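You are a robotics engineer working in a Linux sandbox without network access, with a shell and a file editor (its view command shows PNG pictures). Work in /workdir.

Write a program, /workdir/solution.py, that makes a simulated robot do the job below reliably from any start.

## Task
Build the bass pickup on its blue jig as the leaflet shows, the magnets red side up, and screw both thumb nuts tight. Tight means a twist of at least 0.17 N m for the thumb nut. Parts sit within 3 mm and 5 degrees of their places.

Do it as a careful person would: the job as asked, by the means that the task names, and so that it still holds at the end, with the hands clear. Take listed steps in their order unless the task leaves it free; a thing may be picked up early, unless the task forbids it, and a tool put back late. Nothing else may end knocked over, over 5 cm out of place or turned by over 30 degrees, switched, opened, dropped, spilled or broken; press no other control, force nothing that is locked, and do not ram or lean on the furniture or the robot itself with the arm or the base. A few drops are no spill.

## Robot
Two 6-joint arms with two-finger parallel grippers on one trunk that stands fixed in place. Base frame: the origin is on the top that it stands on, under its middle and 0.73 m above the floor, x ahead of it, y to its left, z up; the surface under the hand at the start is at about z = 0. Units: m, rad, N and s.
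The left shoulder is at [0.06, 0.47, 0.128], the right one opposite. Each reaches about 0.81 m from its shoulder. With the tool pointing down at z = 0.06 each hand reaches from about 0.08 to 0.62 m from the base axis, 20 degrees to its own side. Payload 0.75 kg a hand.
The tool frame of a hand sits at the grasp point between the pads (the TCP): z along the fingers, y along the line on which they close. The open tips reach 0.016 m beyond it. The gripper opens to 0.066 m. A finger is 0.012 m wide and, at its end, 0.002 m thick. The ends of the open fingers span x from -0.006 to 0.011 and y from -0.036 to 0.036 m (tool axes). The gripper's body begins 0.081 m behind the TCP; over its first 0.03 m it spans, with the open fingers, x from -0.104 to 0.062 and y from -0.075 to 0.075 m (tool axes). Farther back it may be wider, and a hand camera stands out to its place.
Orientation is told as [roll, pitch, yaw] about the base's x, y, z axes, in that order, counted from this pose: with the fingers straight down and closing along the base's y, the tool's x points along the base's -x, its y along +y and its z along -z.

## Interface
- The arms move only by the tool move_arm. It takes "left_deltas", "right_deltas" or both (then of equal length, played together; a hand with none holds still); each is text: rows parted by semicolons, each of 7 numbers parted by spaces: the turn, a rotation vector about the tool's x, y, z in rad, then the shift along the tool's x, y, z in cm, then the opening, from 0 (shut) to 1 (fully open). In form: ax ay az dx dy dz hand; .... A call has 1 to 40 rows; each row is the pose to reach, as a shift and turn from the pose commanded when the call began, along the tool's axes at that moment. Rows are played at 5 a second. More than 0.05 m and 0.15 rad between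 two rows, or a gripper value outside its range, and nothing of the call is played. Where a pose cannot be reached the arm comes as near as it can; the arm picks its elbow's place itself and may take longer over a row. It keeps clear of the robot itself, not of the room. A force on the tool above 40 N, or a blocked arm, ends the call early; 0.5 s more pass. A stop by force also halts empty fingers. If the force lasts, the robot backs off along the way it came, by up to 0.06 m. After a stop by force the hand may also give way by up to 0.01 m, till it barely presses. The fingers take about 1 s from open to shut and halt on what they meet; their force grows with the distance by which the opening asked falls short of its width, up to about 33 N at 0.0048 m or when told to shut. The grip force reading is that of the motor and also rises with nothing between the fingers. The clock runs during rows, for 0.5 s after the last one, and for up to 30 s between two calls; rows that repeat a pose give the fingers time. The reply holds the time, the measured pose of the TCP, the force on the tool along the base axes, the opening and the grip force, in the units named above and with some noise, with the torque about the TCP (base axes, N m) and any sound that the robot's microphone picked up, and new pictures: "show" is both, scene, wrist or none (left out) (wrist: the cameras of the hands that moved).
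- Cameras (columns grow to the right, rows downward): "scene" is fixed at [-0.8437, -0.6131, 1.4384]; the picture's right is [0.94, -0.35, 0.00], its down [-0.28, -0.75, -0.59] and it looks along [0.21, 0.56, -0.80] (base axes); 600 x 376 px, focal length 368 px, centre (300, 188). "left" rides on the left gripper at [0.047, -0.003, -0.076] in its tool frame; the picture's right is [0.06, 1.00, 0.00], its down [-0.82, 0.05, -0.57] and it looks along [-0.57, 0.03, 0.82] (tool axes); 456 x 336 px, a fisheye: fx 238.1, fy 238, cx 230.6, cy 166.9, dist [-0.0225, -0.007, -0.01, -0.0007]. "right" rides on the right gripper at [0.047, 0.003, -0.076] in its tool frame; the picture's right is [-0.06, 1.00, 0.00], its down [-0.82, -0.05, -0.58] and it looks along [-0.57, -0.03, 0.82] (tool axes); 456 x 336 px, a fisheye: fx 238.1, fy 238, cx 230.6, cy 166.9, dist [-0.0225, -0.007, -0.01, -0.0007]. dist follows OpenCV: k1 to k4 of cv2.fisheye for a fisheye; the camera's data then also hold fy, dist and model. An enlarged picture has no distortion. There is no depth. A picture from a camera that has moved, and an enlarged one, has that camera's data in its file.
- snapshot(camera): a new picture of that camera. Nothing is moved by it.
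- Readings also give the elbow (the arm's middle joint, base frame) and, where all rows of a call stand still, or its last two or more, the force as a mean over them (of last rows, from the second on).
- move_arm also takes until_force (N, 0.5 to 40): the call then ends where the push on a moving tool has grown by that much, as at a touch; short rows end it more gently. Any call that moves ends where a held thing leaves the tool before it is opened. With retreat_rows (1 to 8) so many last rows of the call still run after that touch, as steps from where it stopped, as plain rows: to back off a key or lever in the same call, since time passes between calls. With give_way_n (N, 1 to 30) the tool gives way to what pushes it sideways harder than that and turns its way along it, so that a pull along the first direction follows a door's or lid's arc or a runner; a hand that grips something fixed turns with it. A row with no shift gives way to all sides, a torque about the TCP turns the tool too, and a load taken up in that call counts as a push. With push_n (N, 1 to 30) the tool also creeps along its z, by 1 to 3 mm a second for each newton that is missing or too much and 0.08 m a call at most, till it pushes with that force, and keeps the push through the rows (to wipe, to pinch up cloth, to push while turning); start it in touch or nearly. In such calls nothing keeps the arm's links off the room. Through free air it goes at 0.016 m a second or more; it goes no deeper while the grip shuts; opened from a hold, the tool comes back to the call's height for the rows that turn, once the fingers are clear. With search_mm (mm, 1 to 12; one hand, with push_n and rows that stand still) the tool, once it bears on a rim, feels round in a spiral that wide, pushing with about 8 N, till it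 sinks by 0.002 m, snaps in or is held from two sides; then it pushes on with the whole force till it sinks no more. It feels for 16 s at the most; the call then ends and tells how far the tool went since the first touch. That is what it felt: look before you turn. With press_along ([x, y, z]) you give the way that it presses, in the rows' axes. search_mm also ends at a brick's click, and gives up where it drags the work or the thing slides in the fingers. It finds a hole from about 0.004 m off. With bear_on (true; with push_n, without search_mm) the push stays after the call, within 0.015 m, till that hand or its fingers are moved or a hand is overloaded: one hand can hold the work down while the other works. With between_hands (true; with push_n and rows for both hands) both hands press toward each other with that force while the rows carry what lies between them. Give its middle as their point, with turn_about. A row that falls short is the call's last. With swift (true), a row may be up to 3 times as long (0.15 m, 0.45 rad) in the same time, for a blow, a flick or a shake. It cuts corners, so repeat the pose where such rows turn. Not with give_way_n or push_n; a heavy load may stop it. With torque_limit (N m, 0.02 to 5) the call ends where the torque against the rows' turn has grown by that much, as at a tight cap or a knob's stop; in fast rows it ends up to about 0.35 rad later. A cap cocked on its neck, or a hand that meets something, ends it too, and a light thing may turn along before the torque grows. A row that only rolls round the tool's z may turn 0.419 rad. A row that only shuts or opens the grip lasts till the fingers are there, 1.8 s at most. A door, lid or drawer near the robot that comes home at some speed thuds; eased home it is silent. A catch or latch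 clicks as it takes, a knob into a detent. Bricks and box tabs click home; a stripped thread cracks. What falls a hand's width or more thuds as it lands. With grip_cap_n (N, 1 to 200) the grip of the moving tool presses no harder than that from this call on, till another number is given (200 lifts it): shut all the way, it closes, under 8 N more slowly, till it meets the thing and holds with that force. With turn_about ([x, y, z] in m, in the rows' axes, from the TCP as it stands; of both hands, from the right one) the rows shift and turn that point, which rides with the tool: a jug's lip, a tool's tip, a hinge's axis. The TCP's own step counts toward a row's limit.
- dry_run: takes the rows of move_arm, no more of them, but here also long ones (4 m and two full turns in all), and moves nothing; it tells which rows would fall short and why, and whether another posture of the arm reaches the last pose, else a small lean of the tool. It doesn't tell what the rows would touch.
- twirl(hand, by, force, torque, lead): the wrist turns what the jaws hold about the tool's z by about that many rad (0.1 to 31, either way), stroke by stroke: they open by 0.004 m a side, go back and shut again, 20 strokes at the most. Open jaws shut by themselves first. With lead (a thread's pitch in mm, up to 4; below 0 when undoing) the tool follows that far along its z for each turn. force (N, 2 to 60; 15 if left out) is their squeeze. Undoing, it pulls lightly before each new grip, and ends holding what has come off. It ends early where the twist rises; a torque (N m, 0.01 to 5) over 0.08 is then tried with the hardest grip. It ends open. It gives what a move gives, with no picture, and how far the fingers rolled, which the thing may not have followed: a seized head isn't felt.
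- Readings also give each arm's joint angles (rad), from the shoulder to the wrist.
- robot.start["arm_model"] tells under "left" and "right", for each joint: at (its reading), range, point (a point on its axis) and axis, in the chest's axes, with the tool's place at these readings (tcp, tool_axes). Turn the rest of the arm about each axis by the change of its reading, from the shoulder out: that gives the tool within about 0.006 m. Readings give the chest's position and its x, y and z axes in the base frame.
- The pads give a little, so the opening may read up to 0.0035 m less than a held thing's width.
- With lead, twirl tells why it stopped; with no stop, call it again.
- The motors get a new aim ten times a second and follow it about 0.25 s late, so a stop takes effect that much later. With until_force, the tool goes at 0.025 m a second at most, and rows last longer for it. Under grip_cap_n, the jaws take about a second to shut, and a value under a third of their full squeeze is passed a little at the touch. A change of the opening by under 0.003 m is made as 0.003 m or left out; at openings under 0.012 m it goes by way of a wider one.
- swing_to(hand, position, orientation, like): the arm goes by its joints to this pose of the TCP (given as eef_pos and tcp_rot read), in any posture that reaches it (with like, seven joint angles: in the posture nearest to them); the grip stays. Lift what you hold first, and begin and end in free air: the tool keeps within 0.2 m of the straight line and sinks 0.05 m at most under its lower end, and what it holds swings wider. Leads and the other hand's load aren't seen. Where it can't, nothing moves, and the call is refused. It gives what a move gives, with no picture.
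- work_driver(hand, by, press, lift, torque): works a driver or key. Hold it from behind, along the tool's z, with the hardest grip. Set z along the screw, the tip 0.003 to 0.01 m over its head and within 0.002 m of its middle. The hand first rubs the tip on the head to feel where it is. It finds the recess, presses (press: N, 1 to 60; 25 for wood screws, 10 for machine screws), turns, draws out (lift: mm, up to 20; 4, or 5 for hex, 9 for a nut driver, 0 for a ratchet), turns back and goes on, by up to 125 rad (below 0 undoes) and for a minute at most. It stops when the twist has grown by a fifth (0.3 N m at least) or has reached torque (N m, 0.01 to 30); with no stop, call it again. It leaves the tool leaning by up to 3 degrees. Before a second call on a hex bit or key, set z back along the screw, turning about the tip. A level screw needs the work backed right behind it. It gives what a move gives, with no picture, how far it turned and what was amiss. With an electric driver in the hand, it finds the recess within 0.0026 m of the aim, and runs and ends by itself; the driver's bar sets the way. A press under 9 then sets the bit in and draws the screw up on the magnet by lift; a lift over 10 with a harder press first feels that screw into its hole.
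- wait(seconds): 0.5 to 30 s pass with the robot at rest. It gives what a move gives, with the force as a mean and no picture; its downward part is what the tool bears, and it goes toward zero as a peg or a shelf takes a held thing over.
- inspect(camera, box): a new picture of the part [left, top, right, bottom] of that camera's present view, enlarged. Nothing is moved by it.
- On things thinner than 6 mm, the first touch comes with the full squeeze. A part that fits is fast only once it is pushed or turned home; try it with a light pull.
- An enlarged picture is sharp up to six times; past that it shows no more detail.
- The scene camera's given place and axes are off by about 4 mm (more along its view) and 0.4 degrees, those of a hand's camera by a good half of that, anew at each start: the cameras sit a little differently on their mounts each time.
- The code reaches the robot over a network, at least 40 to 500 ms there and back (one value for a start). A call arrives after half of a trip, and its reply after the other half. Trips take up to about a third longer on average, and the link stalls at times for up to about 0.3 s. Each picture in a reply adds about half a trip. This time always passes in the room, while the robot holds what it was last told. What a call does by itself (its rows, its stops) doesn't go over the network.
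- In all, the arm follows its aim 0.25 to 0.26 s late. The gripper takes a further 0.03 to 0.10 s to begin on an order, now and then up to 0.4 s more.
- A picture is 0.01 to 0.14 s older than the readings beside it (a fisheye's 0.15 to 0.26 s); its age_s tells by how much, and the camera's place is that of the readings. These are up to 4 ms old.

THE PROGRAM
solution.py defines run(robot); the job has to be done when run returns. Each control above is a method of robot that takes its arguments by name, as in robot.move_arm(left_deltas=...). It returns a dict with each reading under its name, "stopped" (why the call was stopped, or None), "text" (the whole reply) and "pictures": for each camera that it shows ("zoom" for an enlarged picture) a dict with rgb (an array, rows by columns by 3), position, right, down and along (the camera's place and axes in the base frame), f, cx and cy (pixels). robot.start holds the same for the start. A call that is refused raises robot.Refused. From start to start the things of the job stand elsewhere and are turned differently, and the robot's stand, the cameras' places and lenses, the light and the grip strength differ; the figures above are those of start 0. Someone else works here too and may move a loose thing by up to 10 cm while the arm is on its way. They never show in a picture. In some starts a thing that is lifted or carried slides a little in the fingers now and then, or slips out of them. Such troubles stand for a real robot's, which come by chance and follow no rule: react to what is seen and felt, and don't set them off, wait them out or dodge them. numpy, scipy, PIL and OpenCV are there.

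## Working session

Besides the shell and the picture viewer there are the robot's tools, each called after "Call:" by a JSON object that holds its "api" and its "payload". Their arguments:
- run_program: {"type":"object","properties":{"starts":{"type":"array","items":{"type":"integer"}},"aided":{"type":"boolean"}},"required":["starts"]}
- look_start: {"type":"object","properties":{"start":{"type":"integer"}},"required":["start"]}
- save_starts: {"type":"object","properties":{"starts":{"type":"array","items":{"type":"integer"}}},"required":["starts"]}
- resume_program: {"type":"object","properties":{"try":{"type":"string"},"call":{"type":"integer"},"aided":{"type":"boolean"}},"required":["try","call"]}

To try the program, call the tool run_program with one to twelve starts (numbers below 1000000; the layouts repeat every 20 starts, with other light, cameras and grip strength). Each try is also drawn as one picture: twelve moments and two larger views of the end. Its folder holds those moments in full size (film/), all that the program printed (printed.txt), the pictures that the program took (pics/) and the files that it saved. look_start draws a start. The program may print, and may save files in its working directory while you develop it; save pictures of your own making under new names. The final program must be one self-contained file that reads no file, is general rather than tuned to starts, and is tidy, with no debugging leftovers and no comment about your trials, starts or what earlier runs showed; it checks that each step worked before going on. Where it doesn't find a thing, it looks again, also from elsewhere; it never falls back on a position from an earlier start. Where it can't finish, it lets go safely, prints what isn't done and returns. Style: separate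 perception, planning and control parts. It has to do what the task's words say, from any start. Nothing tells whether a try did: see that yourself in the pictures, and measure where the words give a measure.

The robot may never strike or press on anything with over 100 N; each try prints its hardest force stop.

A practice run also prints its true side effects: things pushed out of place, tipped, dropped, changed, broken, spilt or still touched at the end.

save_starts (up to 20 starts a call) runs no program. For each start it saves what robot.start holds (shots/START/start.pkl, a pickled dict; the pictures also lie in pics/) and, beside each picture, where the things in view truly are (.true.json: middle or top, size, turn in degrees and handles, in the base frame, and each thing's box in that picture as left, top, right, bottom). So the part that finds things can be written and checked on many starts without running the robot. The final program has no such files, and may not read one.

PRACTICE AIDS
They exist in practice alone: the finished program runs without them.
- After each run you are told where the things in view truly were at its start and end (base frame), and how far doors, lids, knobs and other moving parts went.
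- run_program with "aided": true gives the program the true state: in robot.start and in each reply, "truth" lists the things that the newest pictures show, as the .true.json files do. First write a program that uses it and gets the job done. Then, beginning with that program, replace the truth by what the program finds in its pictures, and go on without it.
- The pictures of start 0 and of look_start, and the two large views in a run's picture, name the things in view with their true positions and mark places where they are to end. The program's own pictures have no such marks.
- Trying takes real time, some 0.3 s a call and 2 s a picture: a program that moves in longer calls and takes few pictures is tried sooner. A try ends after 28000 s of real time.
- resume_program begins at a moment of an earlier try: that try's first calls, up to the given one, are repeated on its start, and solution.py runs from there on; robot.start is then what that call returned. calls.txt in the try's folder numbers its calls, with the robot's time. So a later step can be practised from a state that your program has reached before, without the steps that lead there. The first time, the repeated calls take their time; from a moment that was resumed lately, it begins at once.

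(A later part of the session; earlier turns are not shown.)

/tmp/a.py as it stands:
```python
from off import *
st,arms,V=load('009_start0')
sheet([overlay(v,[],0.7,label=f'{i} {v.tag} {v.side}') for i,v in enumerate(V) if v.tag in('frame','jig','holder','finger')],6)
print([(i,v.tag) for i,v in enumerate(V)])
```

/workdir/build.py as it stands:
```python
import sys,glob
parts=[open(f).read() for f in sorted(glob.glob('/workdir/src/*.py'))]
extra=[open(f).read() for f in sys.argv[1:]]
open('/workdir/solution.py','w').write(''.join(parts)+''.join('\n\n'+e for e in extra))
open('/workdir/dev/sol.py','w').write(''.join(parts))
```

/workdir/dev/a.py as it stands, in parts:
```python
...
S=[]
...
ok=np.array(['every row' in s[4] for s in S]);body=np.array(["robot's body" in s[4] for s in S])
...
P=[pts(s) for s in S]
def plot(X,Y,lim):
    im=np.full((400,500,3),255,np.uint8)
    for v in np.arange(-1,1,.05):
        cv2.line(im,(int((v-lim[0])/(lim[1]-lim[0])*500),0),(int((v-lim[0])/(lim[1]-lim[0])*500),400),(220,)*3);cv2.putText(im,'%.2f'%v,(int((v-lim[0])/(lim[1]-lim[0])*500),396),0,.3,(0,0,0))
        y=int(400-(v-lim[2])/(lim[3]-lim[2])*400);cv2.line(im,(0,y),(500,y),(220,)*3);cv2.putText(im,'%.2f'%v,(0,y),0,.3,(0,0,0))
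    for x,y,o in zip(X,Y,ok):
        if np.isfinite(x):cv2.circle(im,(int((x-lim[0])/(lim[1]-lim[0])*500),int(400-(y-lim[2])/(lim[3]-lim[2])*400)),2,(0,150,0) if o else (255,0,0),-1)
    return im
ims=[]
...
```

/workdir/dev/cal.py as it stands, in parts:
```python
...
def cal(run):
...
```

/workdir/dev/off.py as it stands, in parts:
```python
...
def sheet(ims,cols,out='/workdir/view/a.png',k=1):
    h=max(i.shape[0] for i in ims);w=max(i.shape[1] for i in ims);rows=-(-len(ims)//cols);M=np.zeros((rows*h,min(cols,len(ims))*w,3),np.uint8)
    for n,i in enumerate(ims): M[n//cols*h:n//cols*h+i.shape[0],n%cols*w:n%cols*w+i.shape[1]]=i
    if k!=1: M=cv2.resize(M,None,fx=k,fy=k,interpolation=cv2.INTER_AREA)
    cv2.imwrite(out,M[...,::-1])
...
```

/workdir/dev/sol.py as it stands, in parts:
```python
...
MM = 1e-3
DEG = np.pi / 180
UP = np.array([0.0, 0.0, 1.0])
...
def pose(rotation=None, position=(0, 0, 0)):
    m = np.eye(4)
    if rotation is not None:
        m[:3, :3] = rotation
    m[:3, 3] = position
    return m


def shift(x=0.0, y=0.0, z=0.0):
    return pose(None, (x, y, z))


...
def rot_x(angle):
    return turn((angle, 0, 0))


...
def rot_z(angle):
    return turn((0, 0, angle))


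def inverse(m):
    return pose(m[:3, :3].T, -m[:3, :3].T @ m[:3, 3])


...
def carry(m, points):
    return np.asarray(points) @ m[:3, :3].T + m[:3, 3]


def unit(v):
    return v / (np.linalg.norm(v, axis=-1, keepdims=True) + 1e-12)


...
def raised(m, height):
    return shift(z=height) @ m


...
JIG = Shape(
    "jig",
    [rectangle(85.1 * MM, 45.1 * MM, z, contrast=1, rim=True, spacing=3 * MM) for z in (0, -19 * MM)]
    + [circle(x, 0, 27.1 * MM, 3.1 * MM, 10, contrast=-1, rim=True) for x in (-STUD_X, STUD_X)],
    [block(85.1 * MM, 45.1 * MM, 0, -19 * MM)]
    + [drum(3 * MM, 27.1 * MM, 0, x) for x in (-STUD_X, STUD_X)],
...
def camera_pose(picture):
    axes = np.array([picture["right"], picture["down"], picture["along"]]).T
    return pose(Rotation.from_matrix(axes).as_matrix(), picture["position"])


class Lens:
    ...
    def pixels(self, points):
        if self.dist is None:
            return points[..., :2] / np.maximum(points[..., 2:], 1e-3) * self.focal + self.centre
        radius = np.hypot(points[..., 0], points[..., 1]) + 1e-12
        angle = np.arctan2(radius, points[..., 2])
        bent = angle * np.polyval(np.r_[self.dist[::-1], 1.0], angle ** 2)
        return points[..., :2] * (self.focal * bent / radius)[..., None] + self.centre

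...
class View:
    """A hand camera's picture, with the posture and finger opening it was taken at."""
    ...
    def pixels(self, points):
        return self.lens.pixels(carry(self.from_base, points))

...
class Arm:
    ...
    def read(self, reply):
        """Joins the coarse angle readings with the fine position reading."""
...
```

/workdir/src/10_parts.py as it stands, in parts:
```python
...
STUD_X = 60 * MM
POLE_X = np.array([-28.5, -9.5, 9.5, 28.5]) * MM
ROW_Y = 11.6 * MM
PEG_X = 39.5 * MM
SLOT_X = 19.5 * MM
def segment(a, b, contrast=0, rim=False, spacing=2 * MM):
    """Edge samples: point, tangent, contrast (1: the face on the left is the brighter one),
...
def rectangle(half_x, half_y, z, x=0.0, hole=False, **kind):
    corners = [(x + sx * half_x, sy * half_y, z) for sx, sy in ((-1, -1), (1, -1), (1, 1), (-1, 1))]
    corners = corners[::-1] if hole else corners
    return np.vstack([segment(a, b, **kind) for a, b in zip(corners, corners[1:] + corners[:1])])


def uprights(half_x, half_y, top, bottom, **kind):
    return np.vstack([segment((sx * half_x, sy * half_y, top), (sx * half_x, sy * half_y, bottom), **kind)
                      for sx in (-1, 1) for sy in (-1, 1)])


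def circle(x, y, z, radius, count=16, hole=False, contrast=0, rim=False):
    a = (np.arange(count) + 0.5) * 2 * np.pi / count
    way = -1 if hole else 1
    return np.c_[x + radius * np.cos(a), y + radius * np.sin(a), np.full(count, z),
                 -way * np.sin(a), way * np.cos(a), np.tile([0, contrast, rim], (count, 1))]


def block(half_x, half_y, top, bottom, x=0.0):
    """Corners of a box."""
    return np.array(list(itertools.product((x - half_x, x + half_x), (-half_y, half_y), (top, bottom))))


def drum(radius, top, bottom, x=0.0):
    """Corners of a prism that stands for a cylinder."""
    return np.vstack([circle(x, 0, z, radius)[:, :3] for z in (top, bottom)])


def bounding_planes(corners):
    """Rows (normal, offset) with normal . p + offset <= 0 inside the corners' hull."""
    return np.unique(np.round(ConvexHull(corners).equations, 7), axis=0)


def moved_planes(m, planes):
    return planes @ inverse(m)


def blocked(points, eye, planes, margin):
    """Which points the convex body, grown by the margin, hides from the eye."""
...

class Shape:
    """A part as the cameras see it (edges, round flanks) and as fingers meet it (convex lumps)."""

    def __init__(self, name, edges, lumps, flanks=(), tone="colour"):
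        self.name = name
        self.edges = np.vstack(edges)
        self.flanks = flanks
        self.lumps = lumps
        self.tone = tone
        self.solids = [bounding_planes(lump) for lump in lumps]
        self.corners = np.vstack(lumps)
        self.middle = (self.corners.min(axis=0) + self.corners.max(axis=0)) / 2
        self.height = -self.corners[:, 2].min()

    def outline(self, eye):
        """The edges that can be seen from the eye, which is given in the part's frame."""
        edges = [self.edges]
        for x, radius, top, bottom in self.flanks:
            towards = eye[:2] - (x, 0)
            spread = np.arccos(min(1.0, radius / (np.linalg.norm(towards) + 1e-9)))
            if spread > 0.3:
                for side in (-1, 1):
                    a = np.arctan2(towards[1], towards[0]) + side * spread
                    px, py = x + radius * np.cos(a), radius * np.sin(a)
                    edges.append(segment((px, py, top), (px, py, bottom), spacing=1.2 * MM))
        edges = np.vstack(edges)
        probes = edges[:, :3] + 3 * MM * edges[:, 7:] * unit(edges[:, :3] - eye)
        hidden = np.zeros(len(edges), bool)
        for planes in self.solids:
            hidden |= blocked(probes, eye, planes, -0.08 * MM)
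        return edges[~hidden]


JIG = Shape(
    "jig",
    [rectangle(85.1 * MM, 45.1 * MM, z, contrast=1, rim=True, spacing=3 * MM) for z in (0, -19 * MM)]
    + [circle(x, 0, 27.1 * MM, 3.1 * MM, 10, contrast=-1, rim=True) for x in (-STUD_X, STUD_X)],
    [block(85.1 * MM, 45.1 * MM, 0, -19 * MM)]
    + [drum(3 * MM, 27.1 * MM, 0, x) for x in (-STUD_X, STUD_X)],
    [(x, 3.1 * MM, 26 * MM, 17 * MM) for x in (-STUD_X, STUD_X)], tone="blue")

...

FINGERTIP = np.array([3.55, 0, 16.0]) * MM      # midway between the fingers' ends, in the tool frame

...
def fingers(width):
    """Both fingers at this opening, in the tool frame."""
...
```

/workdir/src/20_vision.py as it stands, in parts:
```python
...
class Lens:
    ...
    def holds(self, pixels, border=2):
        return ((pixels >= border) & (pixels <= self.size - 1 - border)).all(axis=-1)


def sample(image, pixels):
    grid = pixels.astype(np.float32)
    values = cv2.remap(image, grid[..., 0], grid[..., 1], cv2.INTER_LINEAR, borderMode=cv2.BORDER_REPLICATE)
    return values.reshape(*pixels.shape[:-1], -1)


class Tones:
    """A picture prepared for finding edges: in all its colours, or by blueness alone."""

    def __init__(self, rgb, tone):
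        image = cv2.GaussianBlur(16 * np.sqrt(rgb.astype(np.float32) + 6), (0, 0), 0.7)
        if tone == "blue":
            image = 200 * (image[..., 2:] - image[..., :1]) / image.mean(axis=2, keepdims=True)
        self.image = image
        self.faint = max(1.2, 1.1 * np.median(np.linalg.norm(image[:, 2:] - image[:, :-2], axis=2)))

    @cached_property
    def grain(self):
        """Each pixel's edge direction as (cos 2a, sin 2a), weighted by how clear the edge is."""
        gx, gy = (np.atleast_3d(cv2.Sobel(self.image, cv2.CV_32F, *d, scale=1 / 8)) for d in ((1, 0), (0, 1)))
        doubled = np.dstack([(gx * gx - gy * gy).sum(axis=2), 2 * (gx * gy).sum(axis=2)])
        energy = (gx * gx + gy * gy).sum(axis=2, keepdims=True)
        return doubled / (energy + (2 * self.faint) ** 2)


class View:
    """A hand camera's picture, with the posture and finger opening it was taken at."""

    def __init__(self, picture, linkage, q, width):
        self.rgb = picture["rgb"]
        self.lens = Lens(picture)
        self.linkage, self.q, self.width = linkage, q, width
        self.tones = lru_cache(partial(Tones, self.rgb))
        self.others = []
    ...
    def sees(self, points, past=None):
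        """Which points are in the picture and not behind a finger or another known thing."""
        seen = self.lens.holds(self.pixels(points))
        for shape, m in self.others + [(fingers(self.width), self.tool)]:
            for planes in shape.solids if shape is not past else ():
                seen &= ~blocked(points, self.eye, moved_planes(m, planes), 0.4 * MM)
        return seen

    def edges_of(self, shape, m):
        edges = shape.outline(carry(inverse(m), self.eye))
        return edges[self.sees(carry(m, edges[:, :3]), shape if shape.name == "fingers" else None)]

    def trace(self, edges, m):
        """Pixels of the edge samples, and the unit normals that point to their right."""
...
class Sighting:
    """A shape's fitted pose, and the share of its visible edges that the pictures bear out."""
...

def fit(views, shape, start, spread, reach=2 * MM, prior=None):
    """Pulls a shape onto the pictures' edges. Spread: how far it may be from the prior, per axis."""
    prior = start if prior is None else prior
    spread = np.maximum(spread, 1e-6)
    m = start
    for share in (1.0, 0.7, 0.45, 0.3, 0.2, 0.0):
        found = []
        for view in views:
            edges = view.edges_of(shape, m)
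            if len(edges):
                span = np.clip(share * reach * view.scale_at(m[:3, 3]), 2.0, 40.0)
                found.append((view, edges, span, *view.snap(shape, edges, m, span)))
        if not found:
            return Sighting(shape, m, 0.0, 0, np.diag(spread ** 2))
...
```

View /workdir/view/a.png

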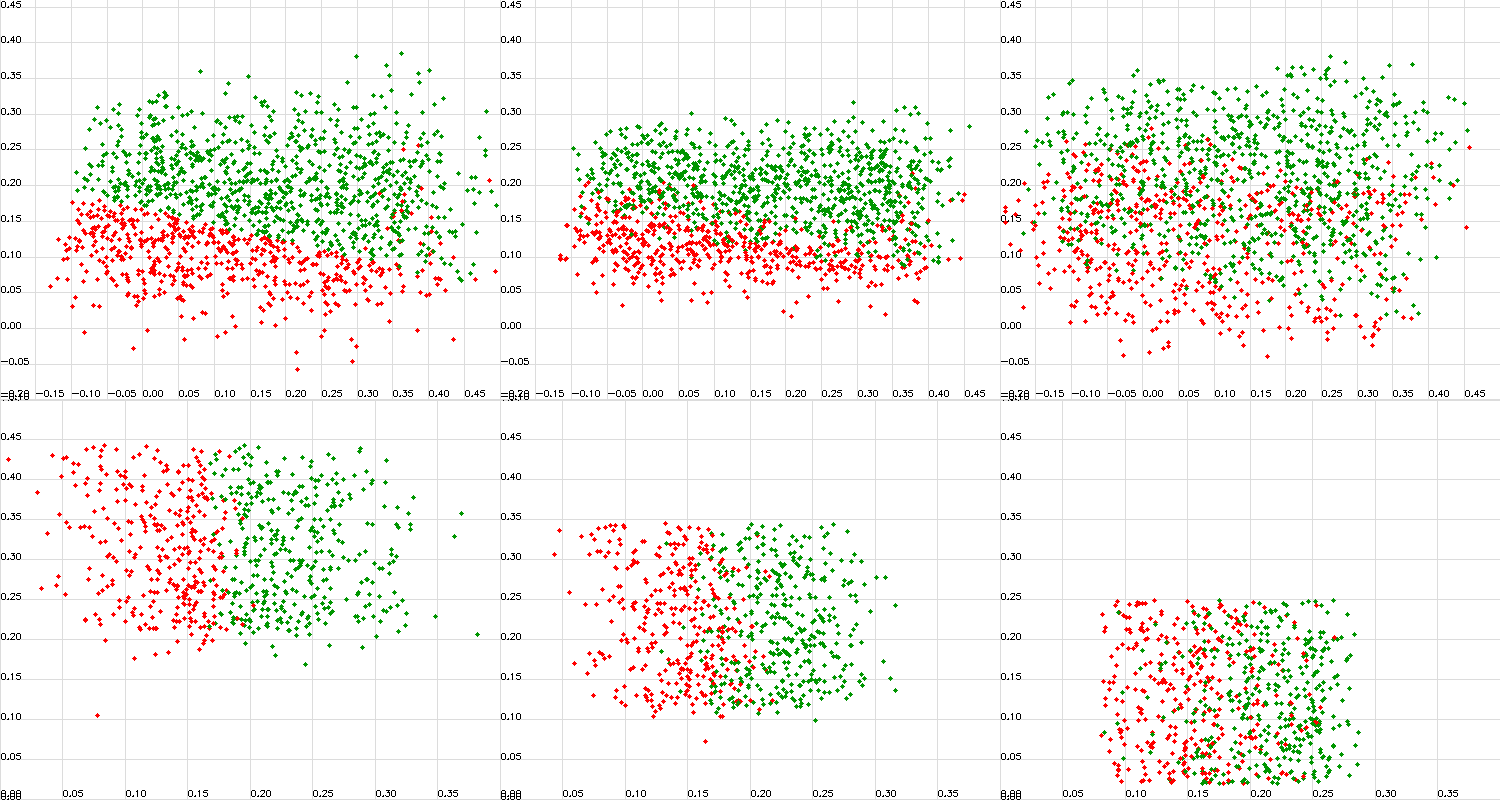

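```bash
cd /workdir/dev; python3 - <<'E'
s=open('a.py').read()
s=s[:s.index('ims=[]')]+'''
Q=np.array([s[2] for s in S]);ims=[plot(Q[:,0]/4,Q[:,1]/4,(.15,.5,-.3,.2))]
sg=np.array([[1,1 if s[0]=='left' else -1,1] for s in S])
G={k:np.array([p[k] for p in P])*sg for k in P[0]}
m=Q[:,0]<1.3
ims.append(plot(np.where(m,G['body'][:,1],np.nan),G['body'][:,0],(-.2,.5,-.1,.46)))
ims.append(plot(np.where(m,G['dum'][:,1],np.nan),G['dum'][:,0],(-.2,.5,-.1,.46)))
sheet(ims,3)
for lo in np.arange(1.2,1.5,.02):
    m=(Q[:,0]>lo)&(Q[:,0]<lo+.02);print('%.2f %d/%d'%(lo,ok[m].sum(),m.sum()),end='; ')
print()
for i in np.where(~ok&(Q[:,0]<1.28))[0][:28]: print(S[i][0][0],Q[i],{k:G[k][i].round(2).tolist() for k in('tcp','wrist','dum')})
'''
open('a.py','w').write(s)
E
python3 a.py | tail -30
```

```text
left 500 [('every row is in reach', 318), ("left hand would fall short: row  (row : the arm would meet the robot's body; short by  m and  rad; no clear po", 182)]
left 490 [('every row is in reach', 312), ("left hand would fall short: row  (row : the arm would meet the robot's body; short by  m and  rad; no clear po", 178)]
1.20 43/43; 1.22 47/47; 1.24 40/41; 1.26 45/45; 1.28 51/51; 1.30 26/28; 1.32 47/47; 1.34 6/39; 1.36 0/42; 1.38 0/50; 1.40 0/49; 1.42 0/52; 1.44 0/32; 1.46 0/30; 1.48 0/29; 1.50 0/29; 
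r [ 0.51 -0.31  2.45  0.12  1.59 -0.46] {'tcp': [0.14, 0.4, 0.1], 'wrist': [0.25, 0.36, 0.27], 'dum': [0.24, 0.31, 0.15]}
r [ 1.   -0.88  2.87 -0.07  0.87 -0.93] {'tcp': [0.14, 0.36, 0.05], 'wrist': [0.1, 0.4, 0.24], 'dum': [0.09, 0.3, 0.16]}
r [ 0.68 -0.51  2.61  0.26  1.5   0.97] {'tcp': [0.09, 0.38, 0.09], 'wrist': [0.19, 0.37, 0.27], 'dum': [0.21, 0.41, 0.14]}
r [ 0.89 -0.45  2.72 -0.41  0.79 -1.66] {'tcp': [0.22, 0.37, 0.04], 'wrist': [0.16, 0.35, 0.23], 'dum': [0.11, 0.33, 0.11]}
r [-0.25 -0.49  2.67  0.54  1.44 -2.52] {'tcp': [0.16, 0.39, 0.09], 'wrist': [0.21, 0.51, 0.25], 'dum': [0.15, 0.39, 0.23]}
r [ 1.25 -0.37  2.69 -0.31  1.19 -0.26] {'tcp': [0.15, 0.39, 0.05], 'wrist': [0.11, 0.31, 0.23], 'dum': [0.12, 0.27, 0.1]}
r [-0.27 -0.59  2.77  0.6   1.24 -2.03] {'tcp': [0.18, 0.39, 0.07], 'wrist': [0.18, 0.5, 0.24], 'dum': [0.19, 0.37, 0.21]}
r [ 0.41 -0.19  2.55  0.26  1.15 -2.41] {'tcp': [0.18, 0.37, 0.04], 'wrist': [0.26, 0.39, 0.22], 'dum': [0.14, 0.34, 0.17]}
r [ 1.01 -0.44  2.74  0.06  0.7   1.15] {'tcp': [0.15, 0.31, 0.03], 'wrist': [0.14, 0.34, 0.23], 'dum': [0.23, 0.34, 0.13]}
r [ 0.93 -0.7   2.97  0.98  0.55 -0.16] {'tcp': [0.09, 0.28, 0.05], 'wrist': [0.11, 0.41, 0.2], 'dum': [0.19, 0.32, 0.14]}
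r [ 1.05 -0.69  2.7   0.13  1.32  0.6 ] {'tcp': [0.08, 0.38, 0.07], 'wrist': [0.12, 0.36, 0.27], 'dum': [0.18, 0.34, 0.15]}
l [ 0.45 -1.39  2.76  0.23  1.33 -1.55] {'tcp': [0.12, 0.39, 0.12], 'wrist': [0.07, 0.47, 0.3], 'dum': [0.06, 0.35, 0.23]}
l [ 1.15 -1.    2.77  0.14  1.09  0.44] {'tcp': [0.09, 0.34, 0.09], 'wrist': [0.09, 0.4, 0.28], 'dum': [0.16, 0.32, 0.2]}
l [ 0.85 -0.6   2.58  0.02  1.32  1.31] {'tcp': [0.14, 0.37, 0.09], 'wrist': [0.16, 0.35, 0.29], 'dum': [0.23, 0.4, 0.19]}
l [ 0.72 -0.77  2.82  0.23  1.19  0.1 ] {'tcp': [0.09, 0.38, 0.05], 'wrist': [0.14, 0.4, 0.25], 'dum': [0.19, 0.35, 0.14]}
l [-0.1  -0.4   2.77  0.58  1.24  0.03] {'tcp': [0.15, 0.38, 0.06], 'wrist': [0.21, 0.49, 0.21], 'dum': [0.25, 0.46, 0.09]}
l [ 0.95 -0.87  2.69  0.04  1.22  0.97] {'tcp': [0.12, 0.37, 0.1], 'wrist': [0.12, 0.39, 0.29], 'dum': [0.21, 0.38, 0.2]}
l [ 0.74 -0.86  2.89  0.13  1.05  1.04] {'tcp': [0.11, 0.39, 0.04], 'wrist': [0.12, 0.42, 0.23], 'dum': [0.2, 0.44, 0.13]}
l [ 0.8  -0.49  2.71  0.13  1.03 -0.02] {'tcp': [0.14, 0.36, 0.04], 'wrist': [0.17, 0.36, 0.24], 'dum': [0.22, 0.3, 0.13]}
l [ 1.06 -0.6   2.76 -0.07  1.08  0.89] {'tcp': [0.13, 0.38, 0.04], 'wrist': [0.12, 0.36, 0.24], 'dum': [0.21, 0.35, 0.14]}
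l [ 0.75 -0.48  2.78  0.12  0.94 -0.4 ] {'tcp': [0.13, 0.38, 0.02], 'wrist': [0.16, 0.38, 0.22], 'dum': [0.19, 0.3, 0.12]}
l [-0.86 -1.26  2.79  0.5   1.88 -2.62] {'tcp': [0.12, 0.4, 0.12], 'wrist': [0.08, 0.49, 0.29], 'dum': [0.07, 0.37, 0.24]}
l [ 0.73 -0.47  2.68  0.44  1.14 -1.63] {'tcp': [0.1, 0.33, 0.06], 'wrist': [0.18, 0.36, 0.24], 'dum': [0.1, 0.27, 0.19]}
l [ 0.53 -0.5   2.66  0.29  1.09 -1.44] {'tcp': [0.16, 0.35, 0.06], 'wrist': [0.2, 0.39, 0.25], 'dum': [0.16, 0.29, 0.18]}
l [ 0.6  -0.75  2.72  0.06  1.18 -1.56] {'tcp': [0.15, 0.4, 0.07], 'wrist': [0.16, 0.4, 0.27], 'dum': [0.1, 0.32, 0.18]}
l [ 0.73 -0.91  3.05  0.67  0.65 -2.85] {'tcp': [0.11, 0.32, 0.03], 'wrist': [0.1, 0.44, 0.2], 'dum': [0.01, 0.38, 0.11]}
l [ 0.83 -0.41  2.54 -0.    1.47 -2.01] {'tcp': [0.13, 0.4, 0.09], 'wrist': [0.19, 0.33, 0.27], 'dum': [0.08, 0.33, 0.2]}
```

View /workdir/view/a.png

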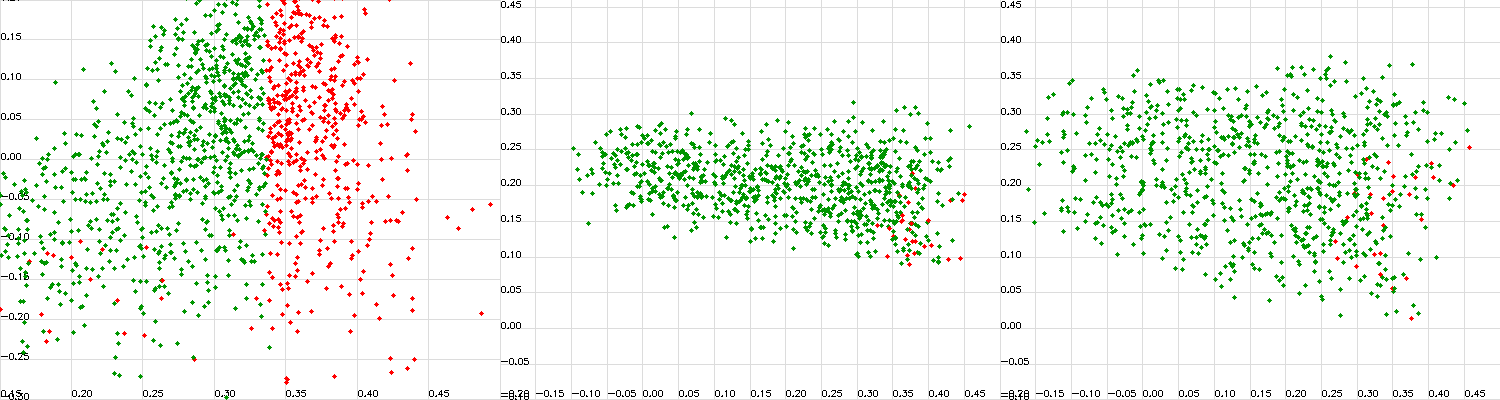

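```bash
cd /workdir
cd dev; cat > a.py <<'E'
from cal import *
st,arms,V,P,rec=cal('009_start0')
sc=st['pictures']['scene'];im=cv2.resize(sc['rgb'][85:235,450:600],None,fx=4,fy=4,interpolation=cv2.INTER_CUBIC)
ims=[im]+[cv2.resize(st['pictures'][s]['rgb'],None,fx=1.5,fy=1.5) for s in('left','right')]
sheet(ims,3)
print(P[JIG][:3,3])
E
python3 a.py
```

```text
[0.31 0.03 0.04]
```

View /workdir/view/a.png

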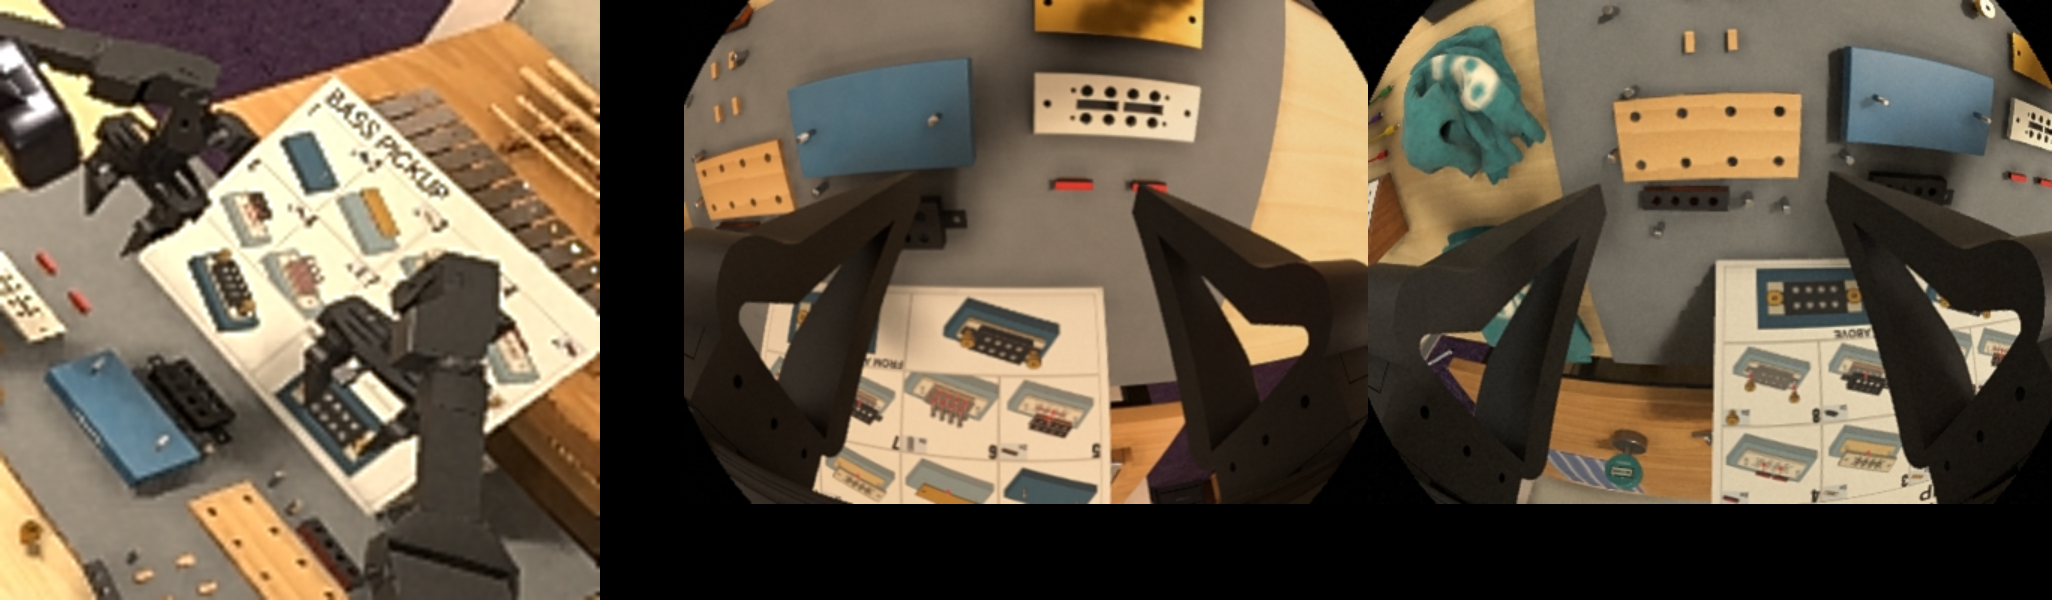

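```bash
cd /workdir/dev; cat > a.py <<'E'
from cal import *
st,arms,V,P,rec=cal('009_start0')
sc=st['pictures']['scene'];C=camera_pose(sc)
def ray(u,v): return C[:3,:3]@[(u-sc['cx'])/sc['f'],(v-sc['cy'])/sc['f'],1]
np.set_printoptions(precision=3)
for b,t in(((484.5,149.5),(533.3,104.5)),((542,213.3),(599.5,173.8))):
    r=ray(*b);p=C[:3,3]+r*(0.014-C[2,3])/r[2];r=ray(*t);print(p,C[:3,3]+r*(p[1]-C[1,3])/r[1])
# wrist pictures
for s,pts in(('left',[((1103-684)/1.5,288/1.5),((1110-684)/1.5,490/1.5)]),('right',[((1715-1368)/1.5,261/1.5),((1712-1368)/1.5,490/1.5)])):
    lk=arms[s].linkage;v=View(st['pictures'][s],lk,lk.zero,.066)
    p=least_squares(lambda x:v.pixels(np.array([x[0],x[1],.014]))-pts[0],[.5,0]).x
    t=least_squares(lambda x:v.pixels(np.array([x[0],p[1],x[1]]))-pts[1],[.6,.1]).x;print(s,p,t)
print(P[JIG][:3,3])
E
python3 a.py
```

```text
[0.512 0.274 0.014] [0.667 0.274 0.27 ]
[ 0.512 -0.146  0.014] [ 0.665 -0.146  0.236]
left [0.51  0.242] [0.628 0.203]
right [ 0.506 -0.182] [0.649 0.227]
[0.315 0.031 0.037]
```

```bash
cd /workdir
python3 - <<'E'
s=open('src/10_parts.py').read()
a=s.index('class Shape:');b=s.index('FINGERTIP =')
new='''class Shape:
    """A thing as the cameras see it (edges, round flanks) and as fingers meet it (convex lumps).

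    lies: the attitudes in which it is looked for; doubles: turns that leave it looking much the same.
    """

    def __init__(self, name, edges, lumps, flanks=(), tone="colour", lies=(np.eye(4),), doubles=(), is_round=False):
        self.name = name
        self.edges = np.vstack(edges)
        self.flanks = flanks
        self.lumps = lumps
        self.tone = tone
        self.lies, self.doubles, self.is_round = lies, doubles, is_round
        self.solids = [bounding_planes(lump) for lump in lumps]
        self.corners = np.vstack(lumps)
        self.middle = (lumps[0].min(axis=0) + lumps[0].max(axis=0)) / 2
        self.radius = np.linalg.norm(self.corners - self.middle, axis=1).max()

    def outline(self, eye):
        """The edges that can be seen from the eye, which is given in the part's frame."""
        edges = [self.edges]
        for x, radius, top, bottom in self.flanks:
            towards = eye[:2] - (x, 0)
            spread = np.arccos(min(1.0, radius / (np.linalg.norm(towards) + 1e-9)))
            if spread > 0.3:
                for side in (-1, 1):
                    a = np.arctan2(towards[1], towards[0]) + side * spread
                    px, py = x + radius * np.cos(a), radius * np.sin(a)
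                    edges.append(segment((px, py, top), (px, py, bottom), spacing=1.2 * MM))
        edges = np.vstack(edges)
        probes = edges[:, :3] + 3 * MM * edges[:, 7:] * unit(edges[:, :3] - eye)
        hidden = np.zeros(len(edges), bool)
        for planes in self.solids:
            hidden |= blocked(probes, eye, planes, -0.08 * MM)
        return edges[~hidden]

    def turned(self, m, rotation):
        """The pose m after a turn about the part's middle, in its own axes."""
        return m @ shift(*self.middle) @ rotation @ shift(*-self.middle)

    def lowest(self, m):
        return carry(m, self.corners)[:, 2].min()

    @cached_property
    def skin(self):
        """Points along the lumps' edges, for clearance checks."""
        points = [self.corners]
        for lump in self.lumps:
            pairs = {tuple(sorted(pair)) for face in ConvexHull(lump).simplices for pair in itertools.combinations(face, 2)}
            for a, b in pairs:
                points.append(np.linspace(lump[a], lump[b], 2 + int(np.linalg.norm(lump[a] - lump[b]) / (4 * MM))))
        points = np.vstack(points)
        return points[np.unique(np.round(points / (2 * MM)), axis=0, return_index=True)[1]]


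def rolls(*degrees):
    return [rot_x(angle * DEG) for angle in degrees]


def ear(side):
    """Edges of one of the cover's ears."""
    corners = np.array([(46.9 * side, -10, -13.5), (70 * side, -10, -13.5), (70 * side, 10, -13.5), (46.9 * side, 10, -13.5)])
    return np.vstack([segment(a, b) for a, b in zip(corners * MM, corners[1:] * MM)]
                     + [circle(side * STUD_X, 0, -13.5 * MM, 3.6 * MM, 12, True)])


JIG = Shape(
    "jig",
    [rectangle(85.1 * MM, 45.1 * MM, z, contrast=1, rim=True, spacing=3 * MM) for z in (0, -19 * MM)]
    + [circle(x, 0, 27.1 * MM, 3.1 * MM, 10, contrast=-1, rim=True) for x in (-STUD_X, STUD_X)],
    [block(85.1 * MM, 45.1 * MM, 0, -19 * MM)] + [drum(3 * MM, 29 * MM, 0, x) for x in (-STUD_X, STUD_X)],
    [(x, 3.1 * MM, 26 * MM, 17 * MM) for x in (-STUD_X, STUD_X)], tone="blue")

HOLDER = Shape(
    "wooden holder",
    [rectangle(87.5 * MM, 42 * MM, 0, spacing=3 * MM)]
    + [circle(x * MM, y * MM, 0, 5.25 * MM, 16, True, 1) for x in (-67.5, -22.5, 22.5, 67.5) for y in (-25, 25)],
    [block(87.5 * MM, 42 * MM, 0, -8 * MM)])

PLATE = Shape(
    "baseplate",
    [rectangle(70 * MM, 25 * MM, 0, spacing=3 * MM)] + [circle(x, 0, 0, 3.35 * MM, 14, True) for x in (-STUD_X, STUD_X)],
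    [block(70 * MM, 25 * MM, 0, -2.5 * MM)])

FRAME = Shape(
    "spacer frame",
    [rectangle(70 * MM, 25 * MM, 0, contrast=1, spacing=3 * MM)]
    + [circle(x, y, 0, 5.1 * MM, 16, True, 1) for x in POLE_X for y in (-ROW_Y, ROW_Y)]
    + [circle(x, y, 0, 2.2 * MM, 8, True, 1) for x in (-PEG_X, PEG_X) for y in (-ROW_Y, ROW_Y)]
    + [circle(x, 0, 0, 3.25 * MM, 12, True, 1) for x in (-STUD_X, STUD_X)]
    + [rectangle(17.35 * MM, 4.35 * MM, 0, x, True, contrast=1) for x in (-SLOT_X, SLOT_X)],
    [block(70 * MM, 25 * MM, 0, -8 * MM)])

MAGNET = Shape(
    "bar magnet",
    [rectangle(16.35 * MM, 3.35 * MM, 0, contrast=1, spacing=1.2 * MM)]
    + [rectangle(16.85 * MM, 3.85 * MM, z, rim=True) for z in (-0.2 * MM, -7.8 * MM)],
    [block(16.85 * MM, 3.85 * MM, 0, -7.8 * MM)], doubles=rolls(90, 180, 270))

COIL = Shape(
    "wound coil",
    [rectangle(44 * MM, 11 * MM, z * MM, spacing=3 * MM) for z in (0, -14)]
    + [rectangle(44 * MM, 11 * MM, z * MM, spacing=6 * MM) for z in (-1.5, -12.5)]
    + [rectangle(41.5 * MM, 10 * MM, z * MM, spacing=6 * MM) for z in (-1.5, -12.5)]
    + [uprights(41.5 * MM, 10 * MM, -1.5 * MM, -12.5 * MM)]
    + [circle(x, 0, z, 5.05 * MM, 16, True) for x in POLE_X for z in (0, -14 * MM)]
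    + [circle(x, 0, z * MM, r * MM, 10) for x in (-PEG_X, PEG_X) for z, r in ((-17.1, 1.9), (-14.1, 1.95))],
    [block(41.5 * MM, 10 * MM, -1.5 * MM, -12.5 * MM)]
    + [block(44 * MM, 11 * MM, z * MM, (z - 1.5) * MM) for z in (0, -12.5)]
    + [drum(1.9 * MM, -14 * MM, -17.9 * MM, x) for x in (-PEG_X, PEG_X)],
    [(x, 1.9 * MM, -14.3 * MM, -17 * MM) for x in (-PEG_X, PEG_X)],
    lies=rolls(0, 20, -20, 40, -40, 90), doubles=rolls(180))

POLE = Shape(
    "pole piece",
    [circle(0, 0, z * MM, r * MM, 20) for z, r in ((0, 3.73), (-1.05, 4.72), (-23.95, 4.72), (-25, 3.73))],
    [np.vstack([drum(3.73 * MM, 0, -25 * MM), drum(4.72 * MM, -1.05 * MM, -23.95 * MM)])],
    [(0, 4.72 * MM, -1.5 * MM, -23.5 * MM)], lies=rolls(0, 90), is_round=True)

COVER = Shape(
    "pickup cover",
    [rectangle(46.9 * MM, 25.4 * MM, z, spacing=3 * MM) for z in (0, -16 * MM)]
    + [circle(x, y, 0, 5.5 * MM, 16, True) for x in POLE_X for y in (-ROW_Y, ROW_Y)] + [ear(-1), ear(1)],
    [block(46.9 * MM, 25.4 * MM, 0, -16 * MM), block(70 * MM, 10 * MM, -13.5 * MM, -16 * MM)])

NUT = Shape(
    "thumb nut",
    [circle(0, 0, z * MM, 11.8 * MM, 30) for z in (-0.3, -9.5)]
    + [circle(0, 0, z * MM, 3.3 * MM, 16, True) for z in (0, -26)] + [circle(0, 0, -25.7 * MM, 6 * MM, 20)],
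    [drum(11.8 * MM, 0, -9.5 * MM), drum(6 * MM, -9.5 * MM, -26 * MM)],
    [(0, 11.8 * MM, -1 * MM, -9 * MM), (0, 6 * MM, -11 * MM, -25 * MM)], lies=rolls(0, 70, 90, 180), is_round=True)

'''
open('src/10_parts.py','w').write(s[:a]+new+s[b:])
E
cat > src/25_search.py <<'E'


class Relief:
    """The views' edges, gathered on a stack of level grids. What stands in a grid's plane
    falls on the same cells from every view, so a part's edges can be looked up there."""

    WAYS = 8

    def __init__(self, views, tone, low, high, cell):
        self.low, self.cell = np.array(low, float), cell
        self.steps = np.array([cell, cell, 2 * cell])
        nx, ny, nz = np.ceil((high - self.low) / self.steps).astype(int) + 1
        total = np.zeros((nz, nx, ny, 3), np.float32)
        for view in views:
            self._gather(view, tone, total)
        mean = total[..., :2] / (total[..., 2:] + 0.7)
        angles = 2 * np.pi * np.arange(self.WAYS) / self.WAYS
        self.layers = [(mean @ np.float32([np.cos(a), np.sin(a)]) * 60).astype(np.int16) for a in angles]

    def _gather(self, view, tone, total):
        """Lays the view flat on the middle grid, and from there onto the others."""
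        middle = self.low[2] + self.steps[2] * len(total) / 2
        origin = view.eye[:2] - 0.3
        ticks = np.arange(0, 0.6, self.cell / 2)
        x, y = np.meshgrid(origin[0] + ticks, origin[1] + ticks, indexing="ij")
        pixels = view.pixels(np.dstack([x, y, np.full_like(x, middle)]))
        tones = view.tones(tone)
        open_ground = view.lens.holds(pixels, 4) & (sample(view.uncovered(), pixels)[..., 0] == 1)
        grain = grain_of(sample(tones.image, pixels), tones.faint) * open_ground[..., None]
        flat = np.dstack([2 * cv2.GaussianBlur(grain, (0, 0), 1.5), open_ground]).astype(np.float32)
        for k, layer in enumerate(total):
            scale = (view.eye[2] - middle) / (view.eye[2] - self.low[2] - k * self.steps[2])
            x0, y0 = (view.eye[:2] + scale * (self.low[:2] - view.eye[:2]) - origin) / (self.cell / 2)
            warp = np.array([[2 * scale, 0, y0], [0, 2 * scale, x0]])
            layer += cv2.warpAffine(flat, warp, layer.shape[1::-1], flags=cv2.INTER_LINEAR | cv2.WARP_INVERSE_MAP)

    def _stencil(self, shape, m):
        """Cells and directions of the edges that show from above."""
        edges = [shape.outline(carry(inverse(m), UP))]
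        if shape.is_round and abs(m[2, 2]) > 0.9:
            edges += [circle(x, 0, z, radius, 12) for x, radius, top, bottom in shape.flanks
                      for z in np.arange(bottom, top - 2 * MM, 5 * MM)]
        edges = np.vstack(edges)
        along = edges[:, 3:6] @ m[:3, :3].T
        ways = np.round(np.arctan2(along[:, 1], along[:, 0]) * self.WAYS / np.pi) % self.WAYS
        stencil = np.c_[np.round(carry(m, edges[:, :3]) / self.steps), ways][np.abs(along[:, 2]) < 0.7].astype(int)
        return stencil[np.unique(stencil // (2, 2, 1, 2), axis=0, return_index=True)[1]]

    def match(self, shape, attitudes, rise, count):
        """The best places for the shape, its lowest point up to rise above the lowest grid."""
        pad = int(shape.radius / self.cell) + 2
        depth, nx, ny = self.layers[0].shape
        best, which = np.zeros((nx - 2 * pad, ny - 2 * pad), np.float32), np.zeros((2, nx - 2 * pad, ny - 2 * pad), int)
        poses = [raised(m, -shape.lowest(m)) for m in (attitude @ shift(*-shape.middle) for attitude in attitudes)]
        for index, m in enumerate(poses):
            stencil = self._stencil(shape, m)
            levels = min(int(rise / self.steps[2]) + 1, depth - stencil[:, 2].max())
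            merit = np.zeros((levels, *best.shape), np.int16)
            for i, j, k, way in stencil:
                merit += self.layers[way][k:k + levels, pad + i:nx - pad + i, pad + j:ny - pad + j]
            top = merit.max(axis=0) / np.float32(len(stencil) + 10)
            better = top > best
            best[better], which[0, better], which[1, better] = top[better], index, merit[:, better].argmax(axis=0)
        peaks = np.argwhere((best == cv2.dilate(best, np.ones((7, 7)))) & (best > 0))
        peaks = peaks[np.argsort(-best[tuple(peaks.T)])[:count]]
        return [shift(*self.low + self.steps * (i + pad, j + pad, which[1, i, j])) @ poses[which[0, i, j]] for i, j in peaks]


def attitudes_of(shape, lies, cell):
    """Each way of lying, turned about the upright in steps of about a cell at the shape's ends."""
    count = int(np.pi * shape.radius / (1.6 * cell))
    attitudes = []
    for lie in lies:
        if shape.is_round and abs(lie[2, 2]) > 0.99:
            attitudes.append(lie)
        else:
            halves = 2 if shape is NUT else 1
            attitudes += [rot_z(np.pi * k / count) @ lie for k in range(halves * count)]
    return attitudes


ROUGH = np.r_[[4 * MM] * 3, [0.15] * 3]
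CLOSE = np.r_[[0.7 * MM] * 3, [0.01] * 3]


def examine(views, shape, start):
    """Fits a shape to all views that show it; each view is then scored with some slack of its own."""
    views = [view for view in views if len(view.edges_of(shape, start)) > 15]
    found = fit(views, shape, fit(views, shape, start, ROUGH, 2.5 * MM).pose, ROUGH, 1.2 * MM)
    apart = [fit([view], shape, found.pose, CLOSE, 0.8 * MM, shares=(1.0, 0.0)) for view in views]
    count = sum(sighting.count for sighting in apart)
    score = sum(sighting.score * sighting.count for sighting in apart) / (count + 20)
    return Sighting(shape, found.pose, score, count, found.covariance)


def search(views, shape, low, high, count, lies=None):
    """Sightings, best first, of a shape whose middle is over the box and whose foot is in it."""
    cell = float(np.clip(shape.radius / 20, 1.25 * MM, 2.5 * MM))
    lies = shape.lies if lies is None else lies
    tallest = max(np.ptp(carry(lie, shape.corners)[:, 2]) for lie in lies)
    border = np.array([1, 1, 0]) * (shape.radius + 3 * cell)
    relief = Relief(views, shape.tone, low - border, high + border + UP * tallest, cell)
    starts = relief.match(shape, attitudes_of(shape, lies, cell), high[2] - low[2], count)
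    return sorted((examine(views, shape, m) for m in starts), key=lambda sighting: -sighting.score)
E
python3 - <<'E'
s=open('/workdir/src/20_vision.py').read()
old=s[s.index("    @cached_property\n    def grain"):s.index("class View:")]
s=s.replace(old,'''    @cached_property
    def grain(self):
        return grain_of(self.image, self.faint)


''')
s=s.replace('''class Tones:''','''def grain_of(image, faint):
    """Each pixel's edge direction as (cos 2a, sin 2a), weighted by how clear the edge is."""
    gx, gy = (np.atleast_3d(cv2.Sobel(image, cv2.CV_32F, *d, scale=1 / 8)) for d in ((1, 0), (0, 1)))
    doubled = np.dstack([(gx * gx - gy * gy).sum(axis=2), 2 * (gx * gy).sum(axis=2)])
    return doubled / ((gx * gx + gy * gy).sum(axis=2, keepdims=True) + (2 * faint) ** 2)


class Tones:''')
s=s.replace('''    def edges_of(self''','''    def uncovered(self):
        """A mask that is 1 away from the fingers and the known things."""
        mask = np.ones(self.rgb.shape[:2], np.uint8)
        for shape, m in self.others + [(fingers(self.width), self.tool)]:
            for lump in shape.lumps:
                points = carry(self.from_base @ m, lump)
                if points[:, 2].min() > 0.002:
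                    cv2.fillConvexPoly(mask, cv2.convexHull(self.lens.pixels(points).round().astype(np.int32)), 0)
        return cv2.erode(mask, np.ones((9, 9)))

    def edges_of(self''')
s=s.replace("def fit(views, shape, start, spread, reach=2 * MM, prior=None):","def fit(views, shape, start, spread, reach=2 * MM, prior=None, shares=(1.0, 0.7, 0.45, 0.25, 0.0)):").replace("    for share in (1.0, 0.7, 0.45, 0.3, 0.2, 0.0):","    for share in shares:")
s=s.replace('''        seen = self.lens.holds(self.pixels(points))
        for shape, m in self.others + [(fingers(self.width), self.tool)]:
            for planes in shape.solids if shape is not past else ():
                seen &= ~blocked(points, self.eye, moved_planes(m, planes), 0.4 * MM)
        return seen
''','''        seen = self.lens.holds(self.pixels(points))
        if not seen.any():
            return seen
        rays = unit(points - self.eye)
        for shape, m in self.others + [(fingers(self.width), self.tool)]:
            middle = carry(m, shape.middle) - self.eye
            if shape is not past and (rays @ middle).max() ** 2 > middle @ middle - shape.radius ** 2:
                for planes in shape.solids:
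                    seen &= ~blocked(points, self.eye, moved_planes(m, planes), 0.4 * MM)
        return seen
''')
open('/workdir/src/20_vision.py','w').write(s)
E
cd /workdir; python3 build.py; cd dev; cat > a.py <<'E'
from cal import *
import time
NAMES={s.name:s for s in(PLATE,FRAME,MAGNET,COIL,POLE,COVER,NUT)}
for run in sys.argv[1]:
    st,arms,V,P,rec=cal('009_start'+run);W=[v for v in V if v.tag=='survey']
    T=[t for v in V for t in (v.truth or [])]+st['truth'];T=list({(t['name'],tuple(t['centre'])):t for t in T}.values())
    known=[(JIG,P[JIG]),(HOLDER,P[HOLDER])]
    for sh,n in((FRAME,1),(COVER,1),(PLATE,1),(COIL,2),(MAGNET,2),(NUT,2),(POLE,8)):
        for v in W:v.others=list(known)
        t=time.time();S=search(W,sh,np.array([.1,-.42,0]),np.array([.5,.44,.021]),n+8)
        tr=np.array([t['centre'] for t in T if t['name']==sh.name])
        d=[np.linalg.norm(tr[:,:2]-carry(s.pose,sh.middle)[:2],axis=1).min()*1e3 for s in S]
        print(run,sh.name,len(tr),'%.0fs'%(time.time()-t),' '.join('%.2f%s'%(s.score,'*' if e<12 else '(%d,%d)'%tuple(s.pose[:2,3]*1e3) if i<n+2 else '') for i,(s,e) in enumerate(zip(S,d))))
        known+=[(sh,s.pose) for s,e in zip(S[:n],d) if e<12]
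E
python3 a.py 01
```

```text
0 spacer frame 1 3s 0.94* 0.32(226,237) 0.21(310,262) 0.19 0.18 0.18 0.17 0.15 0.14
0 pickup cover 1 2s 0.58(311,239) 0.43(423,23) 0.37(311,213) 0.35 0.31 0.31 0.30 0.29 0.29
0 baseplate 1 2s 0.91* 0.68(337,9) 0.46(312,236) 0.45 0.34 0.32 0.31 0.31 0.27
0 wound coil 2 5s 0.55(351,-11) 0.55(318,-67) 0.46(423,-218) 0.39* 0.37* 0.36 0.30 0.29 0.15 0.15
0 bar magnet 2 5s 0.79* 0.78* 0.59(166,-165) 0.56(167,-158) 0.52 0.51 0.49 0.37 0.34 0.33
0 thumb nut 1 7s 0.50(337,172) 0.47(420,74) 0.44(214,-158) 0.41(245,164) 0.39 0.38 0.35 0.32 0.30 0.24
0 pole piece 8 6s 0.64(248,223) 0.59(164,-184) 0.58(163,-185) 0.56(282,-154) 0.55(225,-191) 0.55(367,-61) 0.55(279,-192) 0.55(332,177) 0.54(331,163) 0.54(386,179) 0.53 0.51 0.50 0.46 0.34 0.31
1 spacer frame 1 3s 0.71* 0.33(315,266) 0.29(230,240) 0.23 0.21 0.17 0.16 0.14 0.10
1 pickup cover 1 2s 0.69(343,18) 0.40(316,240) 0.35(317,216) 0.35 0.22 0.22 0.19 0.19 0.16
1 baseplate 1 2s 0.79* 0.75(387,-195) 0.69(343,17) 0.66 0.58 0.41 0.34 0.31 0.24
1 wound coil 2 4s 0.52(358,32) 0.50(369,-9) 0.50(357,-19) 0.44(341,206) 0.38 0.35 0.29 0.23 0.21 0.19
1 bar magnet 2 5s 0.64* 0.56* 0.42(367,38) 0.41(368,24) 0.31 0.28 0.27 0.27 0.27 0.25
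1 thumb nut 1 7s 0.46(333,167) 0.39(341,188) 0.38(424,-83) 0.38(433,-60) 0.34 0.33 0.32 0.25 0.23 0.18
1 pole piece 8 5s 0.66(363,6) 0.65(337,197) 0.64(388,192) 0.63(337,178) 0.60(337,204) 0.60(364,15) 0.58(365,25) 0.57* 0.56(364,-28) 0.52(364,-32) 0.51 0.49 0.41 0.33 0.31 0.27
```

```bash
cd /workdir; sed -i 's/np.float32(\[np.cos(a), np.sin(a)\]) \* 60/np.float32([np.cos(a), -np.sin(a)]) * 60/' src/25_search.py; python3 build.py; cd dev; python3 a.py 01; cat > b.py <<'E'
from cal import *
st,arms,V,P,rec=cal('009_start0');W=[v for v in V if v.tag=='survey']
for v in W:v.others=[(JIG,P[JIG]),(HOLDER,P[HOLDER])]
R=Relief(W,'colour',np.array([.1,-.42,0]),np.array([.5,.44,.05]),1.25*MM)
ims=[np.clip(np.max([l[k] for l in R.layers],0)*5,0,255).astype(np.uint8)[::-1,::-1,None].repeat(3,2) for k in(5,9,12,15)]
sheet(ims,2)
E
python3 b.py
```

```text
0 spacer frame 1 3s 0.94* 0.58(311,217) 0.57(311,255) 0.48 0.44 0.37 0.32 0.22 0.21
0 pickup cover 1 2s 0.83* 0.55(422,49) 0.53(422,11) 0.36 0.34 0.31 0.29 0.28 0.24
0 baseplate 1 2s 0.91* 0.68(337,9) 0.46(312,236) 0.45 0.34 0.31 0.31 0.31 0.27
0 wound coil 2 4s 0.86* 0.59* 0.59(351,-22) 0.55(351,-11) 0.55 0.37* 0.36 0.30 0.15 0.15
0 bar magnet 2 4s 0.79* 0.78* 0.41(364,46) 0.40(363,39) 0.37 0.35 0.34 0.33 0.33 0.23
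0 thumb nut 1 9s 0.78* 0.74(189,110) 0.50(337,172) 0.44(214,-158) 0.41 0.38 0.37 0.37 0.35 0.32
0 pole piece 8 7s 0.73(384,188) 0.64(248,223) 0.56(282,-154) 0.55(225,-191) 0.55(367,-61) 0.55(279,-192) 0.54(331,163) 0.54(386,179) 0.53(334,270) 0.53(332,177) 0.52* 0.51 0.50 0.45 0.34 0.31
1 spacer frame 1 4s 0.66* 0.42(314,222) 0.38(315,278) 0.34 0.29 0.27 0.24 0.24 0.23
1 pickup cover 1 4s 0.60* 0.40(449,1) 0.39(439,-35) 0.22 0.20 0.19 0.17 0.14 0.13
1 baseplate 1 2s 0.79* 0.75(387,-195) 0.69(343,17) 0.67 0.61 0.58 0.47 0.23 0.23
1 wound coil 2 5s 0.59* 0.54* 0.52(358,32) 0.38(383,22) 0.35 0.27 0.21 0.20 0.19 0.17
1 bar magnet 2 5s 0.64* 0.56* 0.42(367,38) 0.41(368,24) 0.28 0.27 0.25 0.22 0.22 0.21
1 thumb nut 1 7s 0.58* 0.57(118,46) 0.51(343,196) 0.43(342,215) 0.41 0.35 0.32 0.25 0.23 0.19
1 pole piece 8 5s 0.66(363,6) 0.64(388,192) 0.61(337,202) 0.60(364,15) 0.58(365,25) 0.57* 0.56(364,-28) 0.52(364,-32) 0.51(233,-151) 0.50(392,182) 0.49 0.43* 0.41 0.40 0.31 0.27
```

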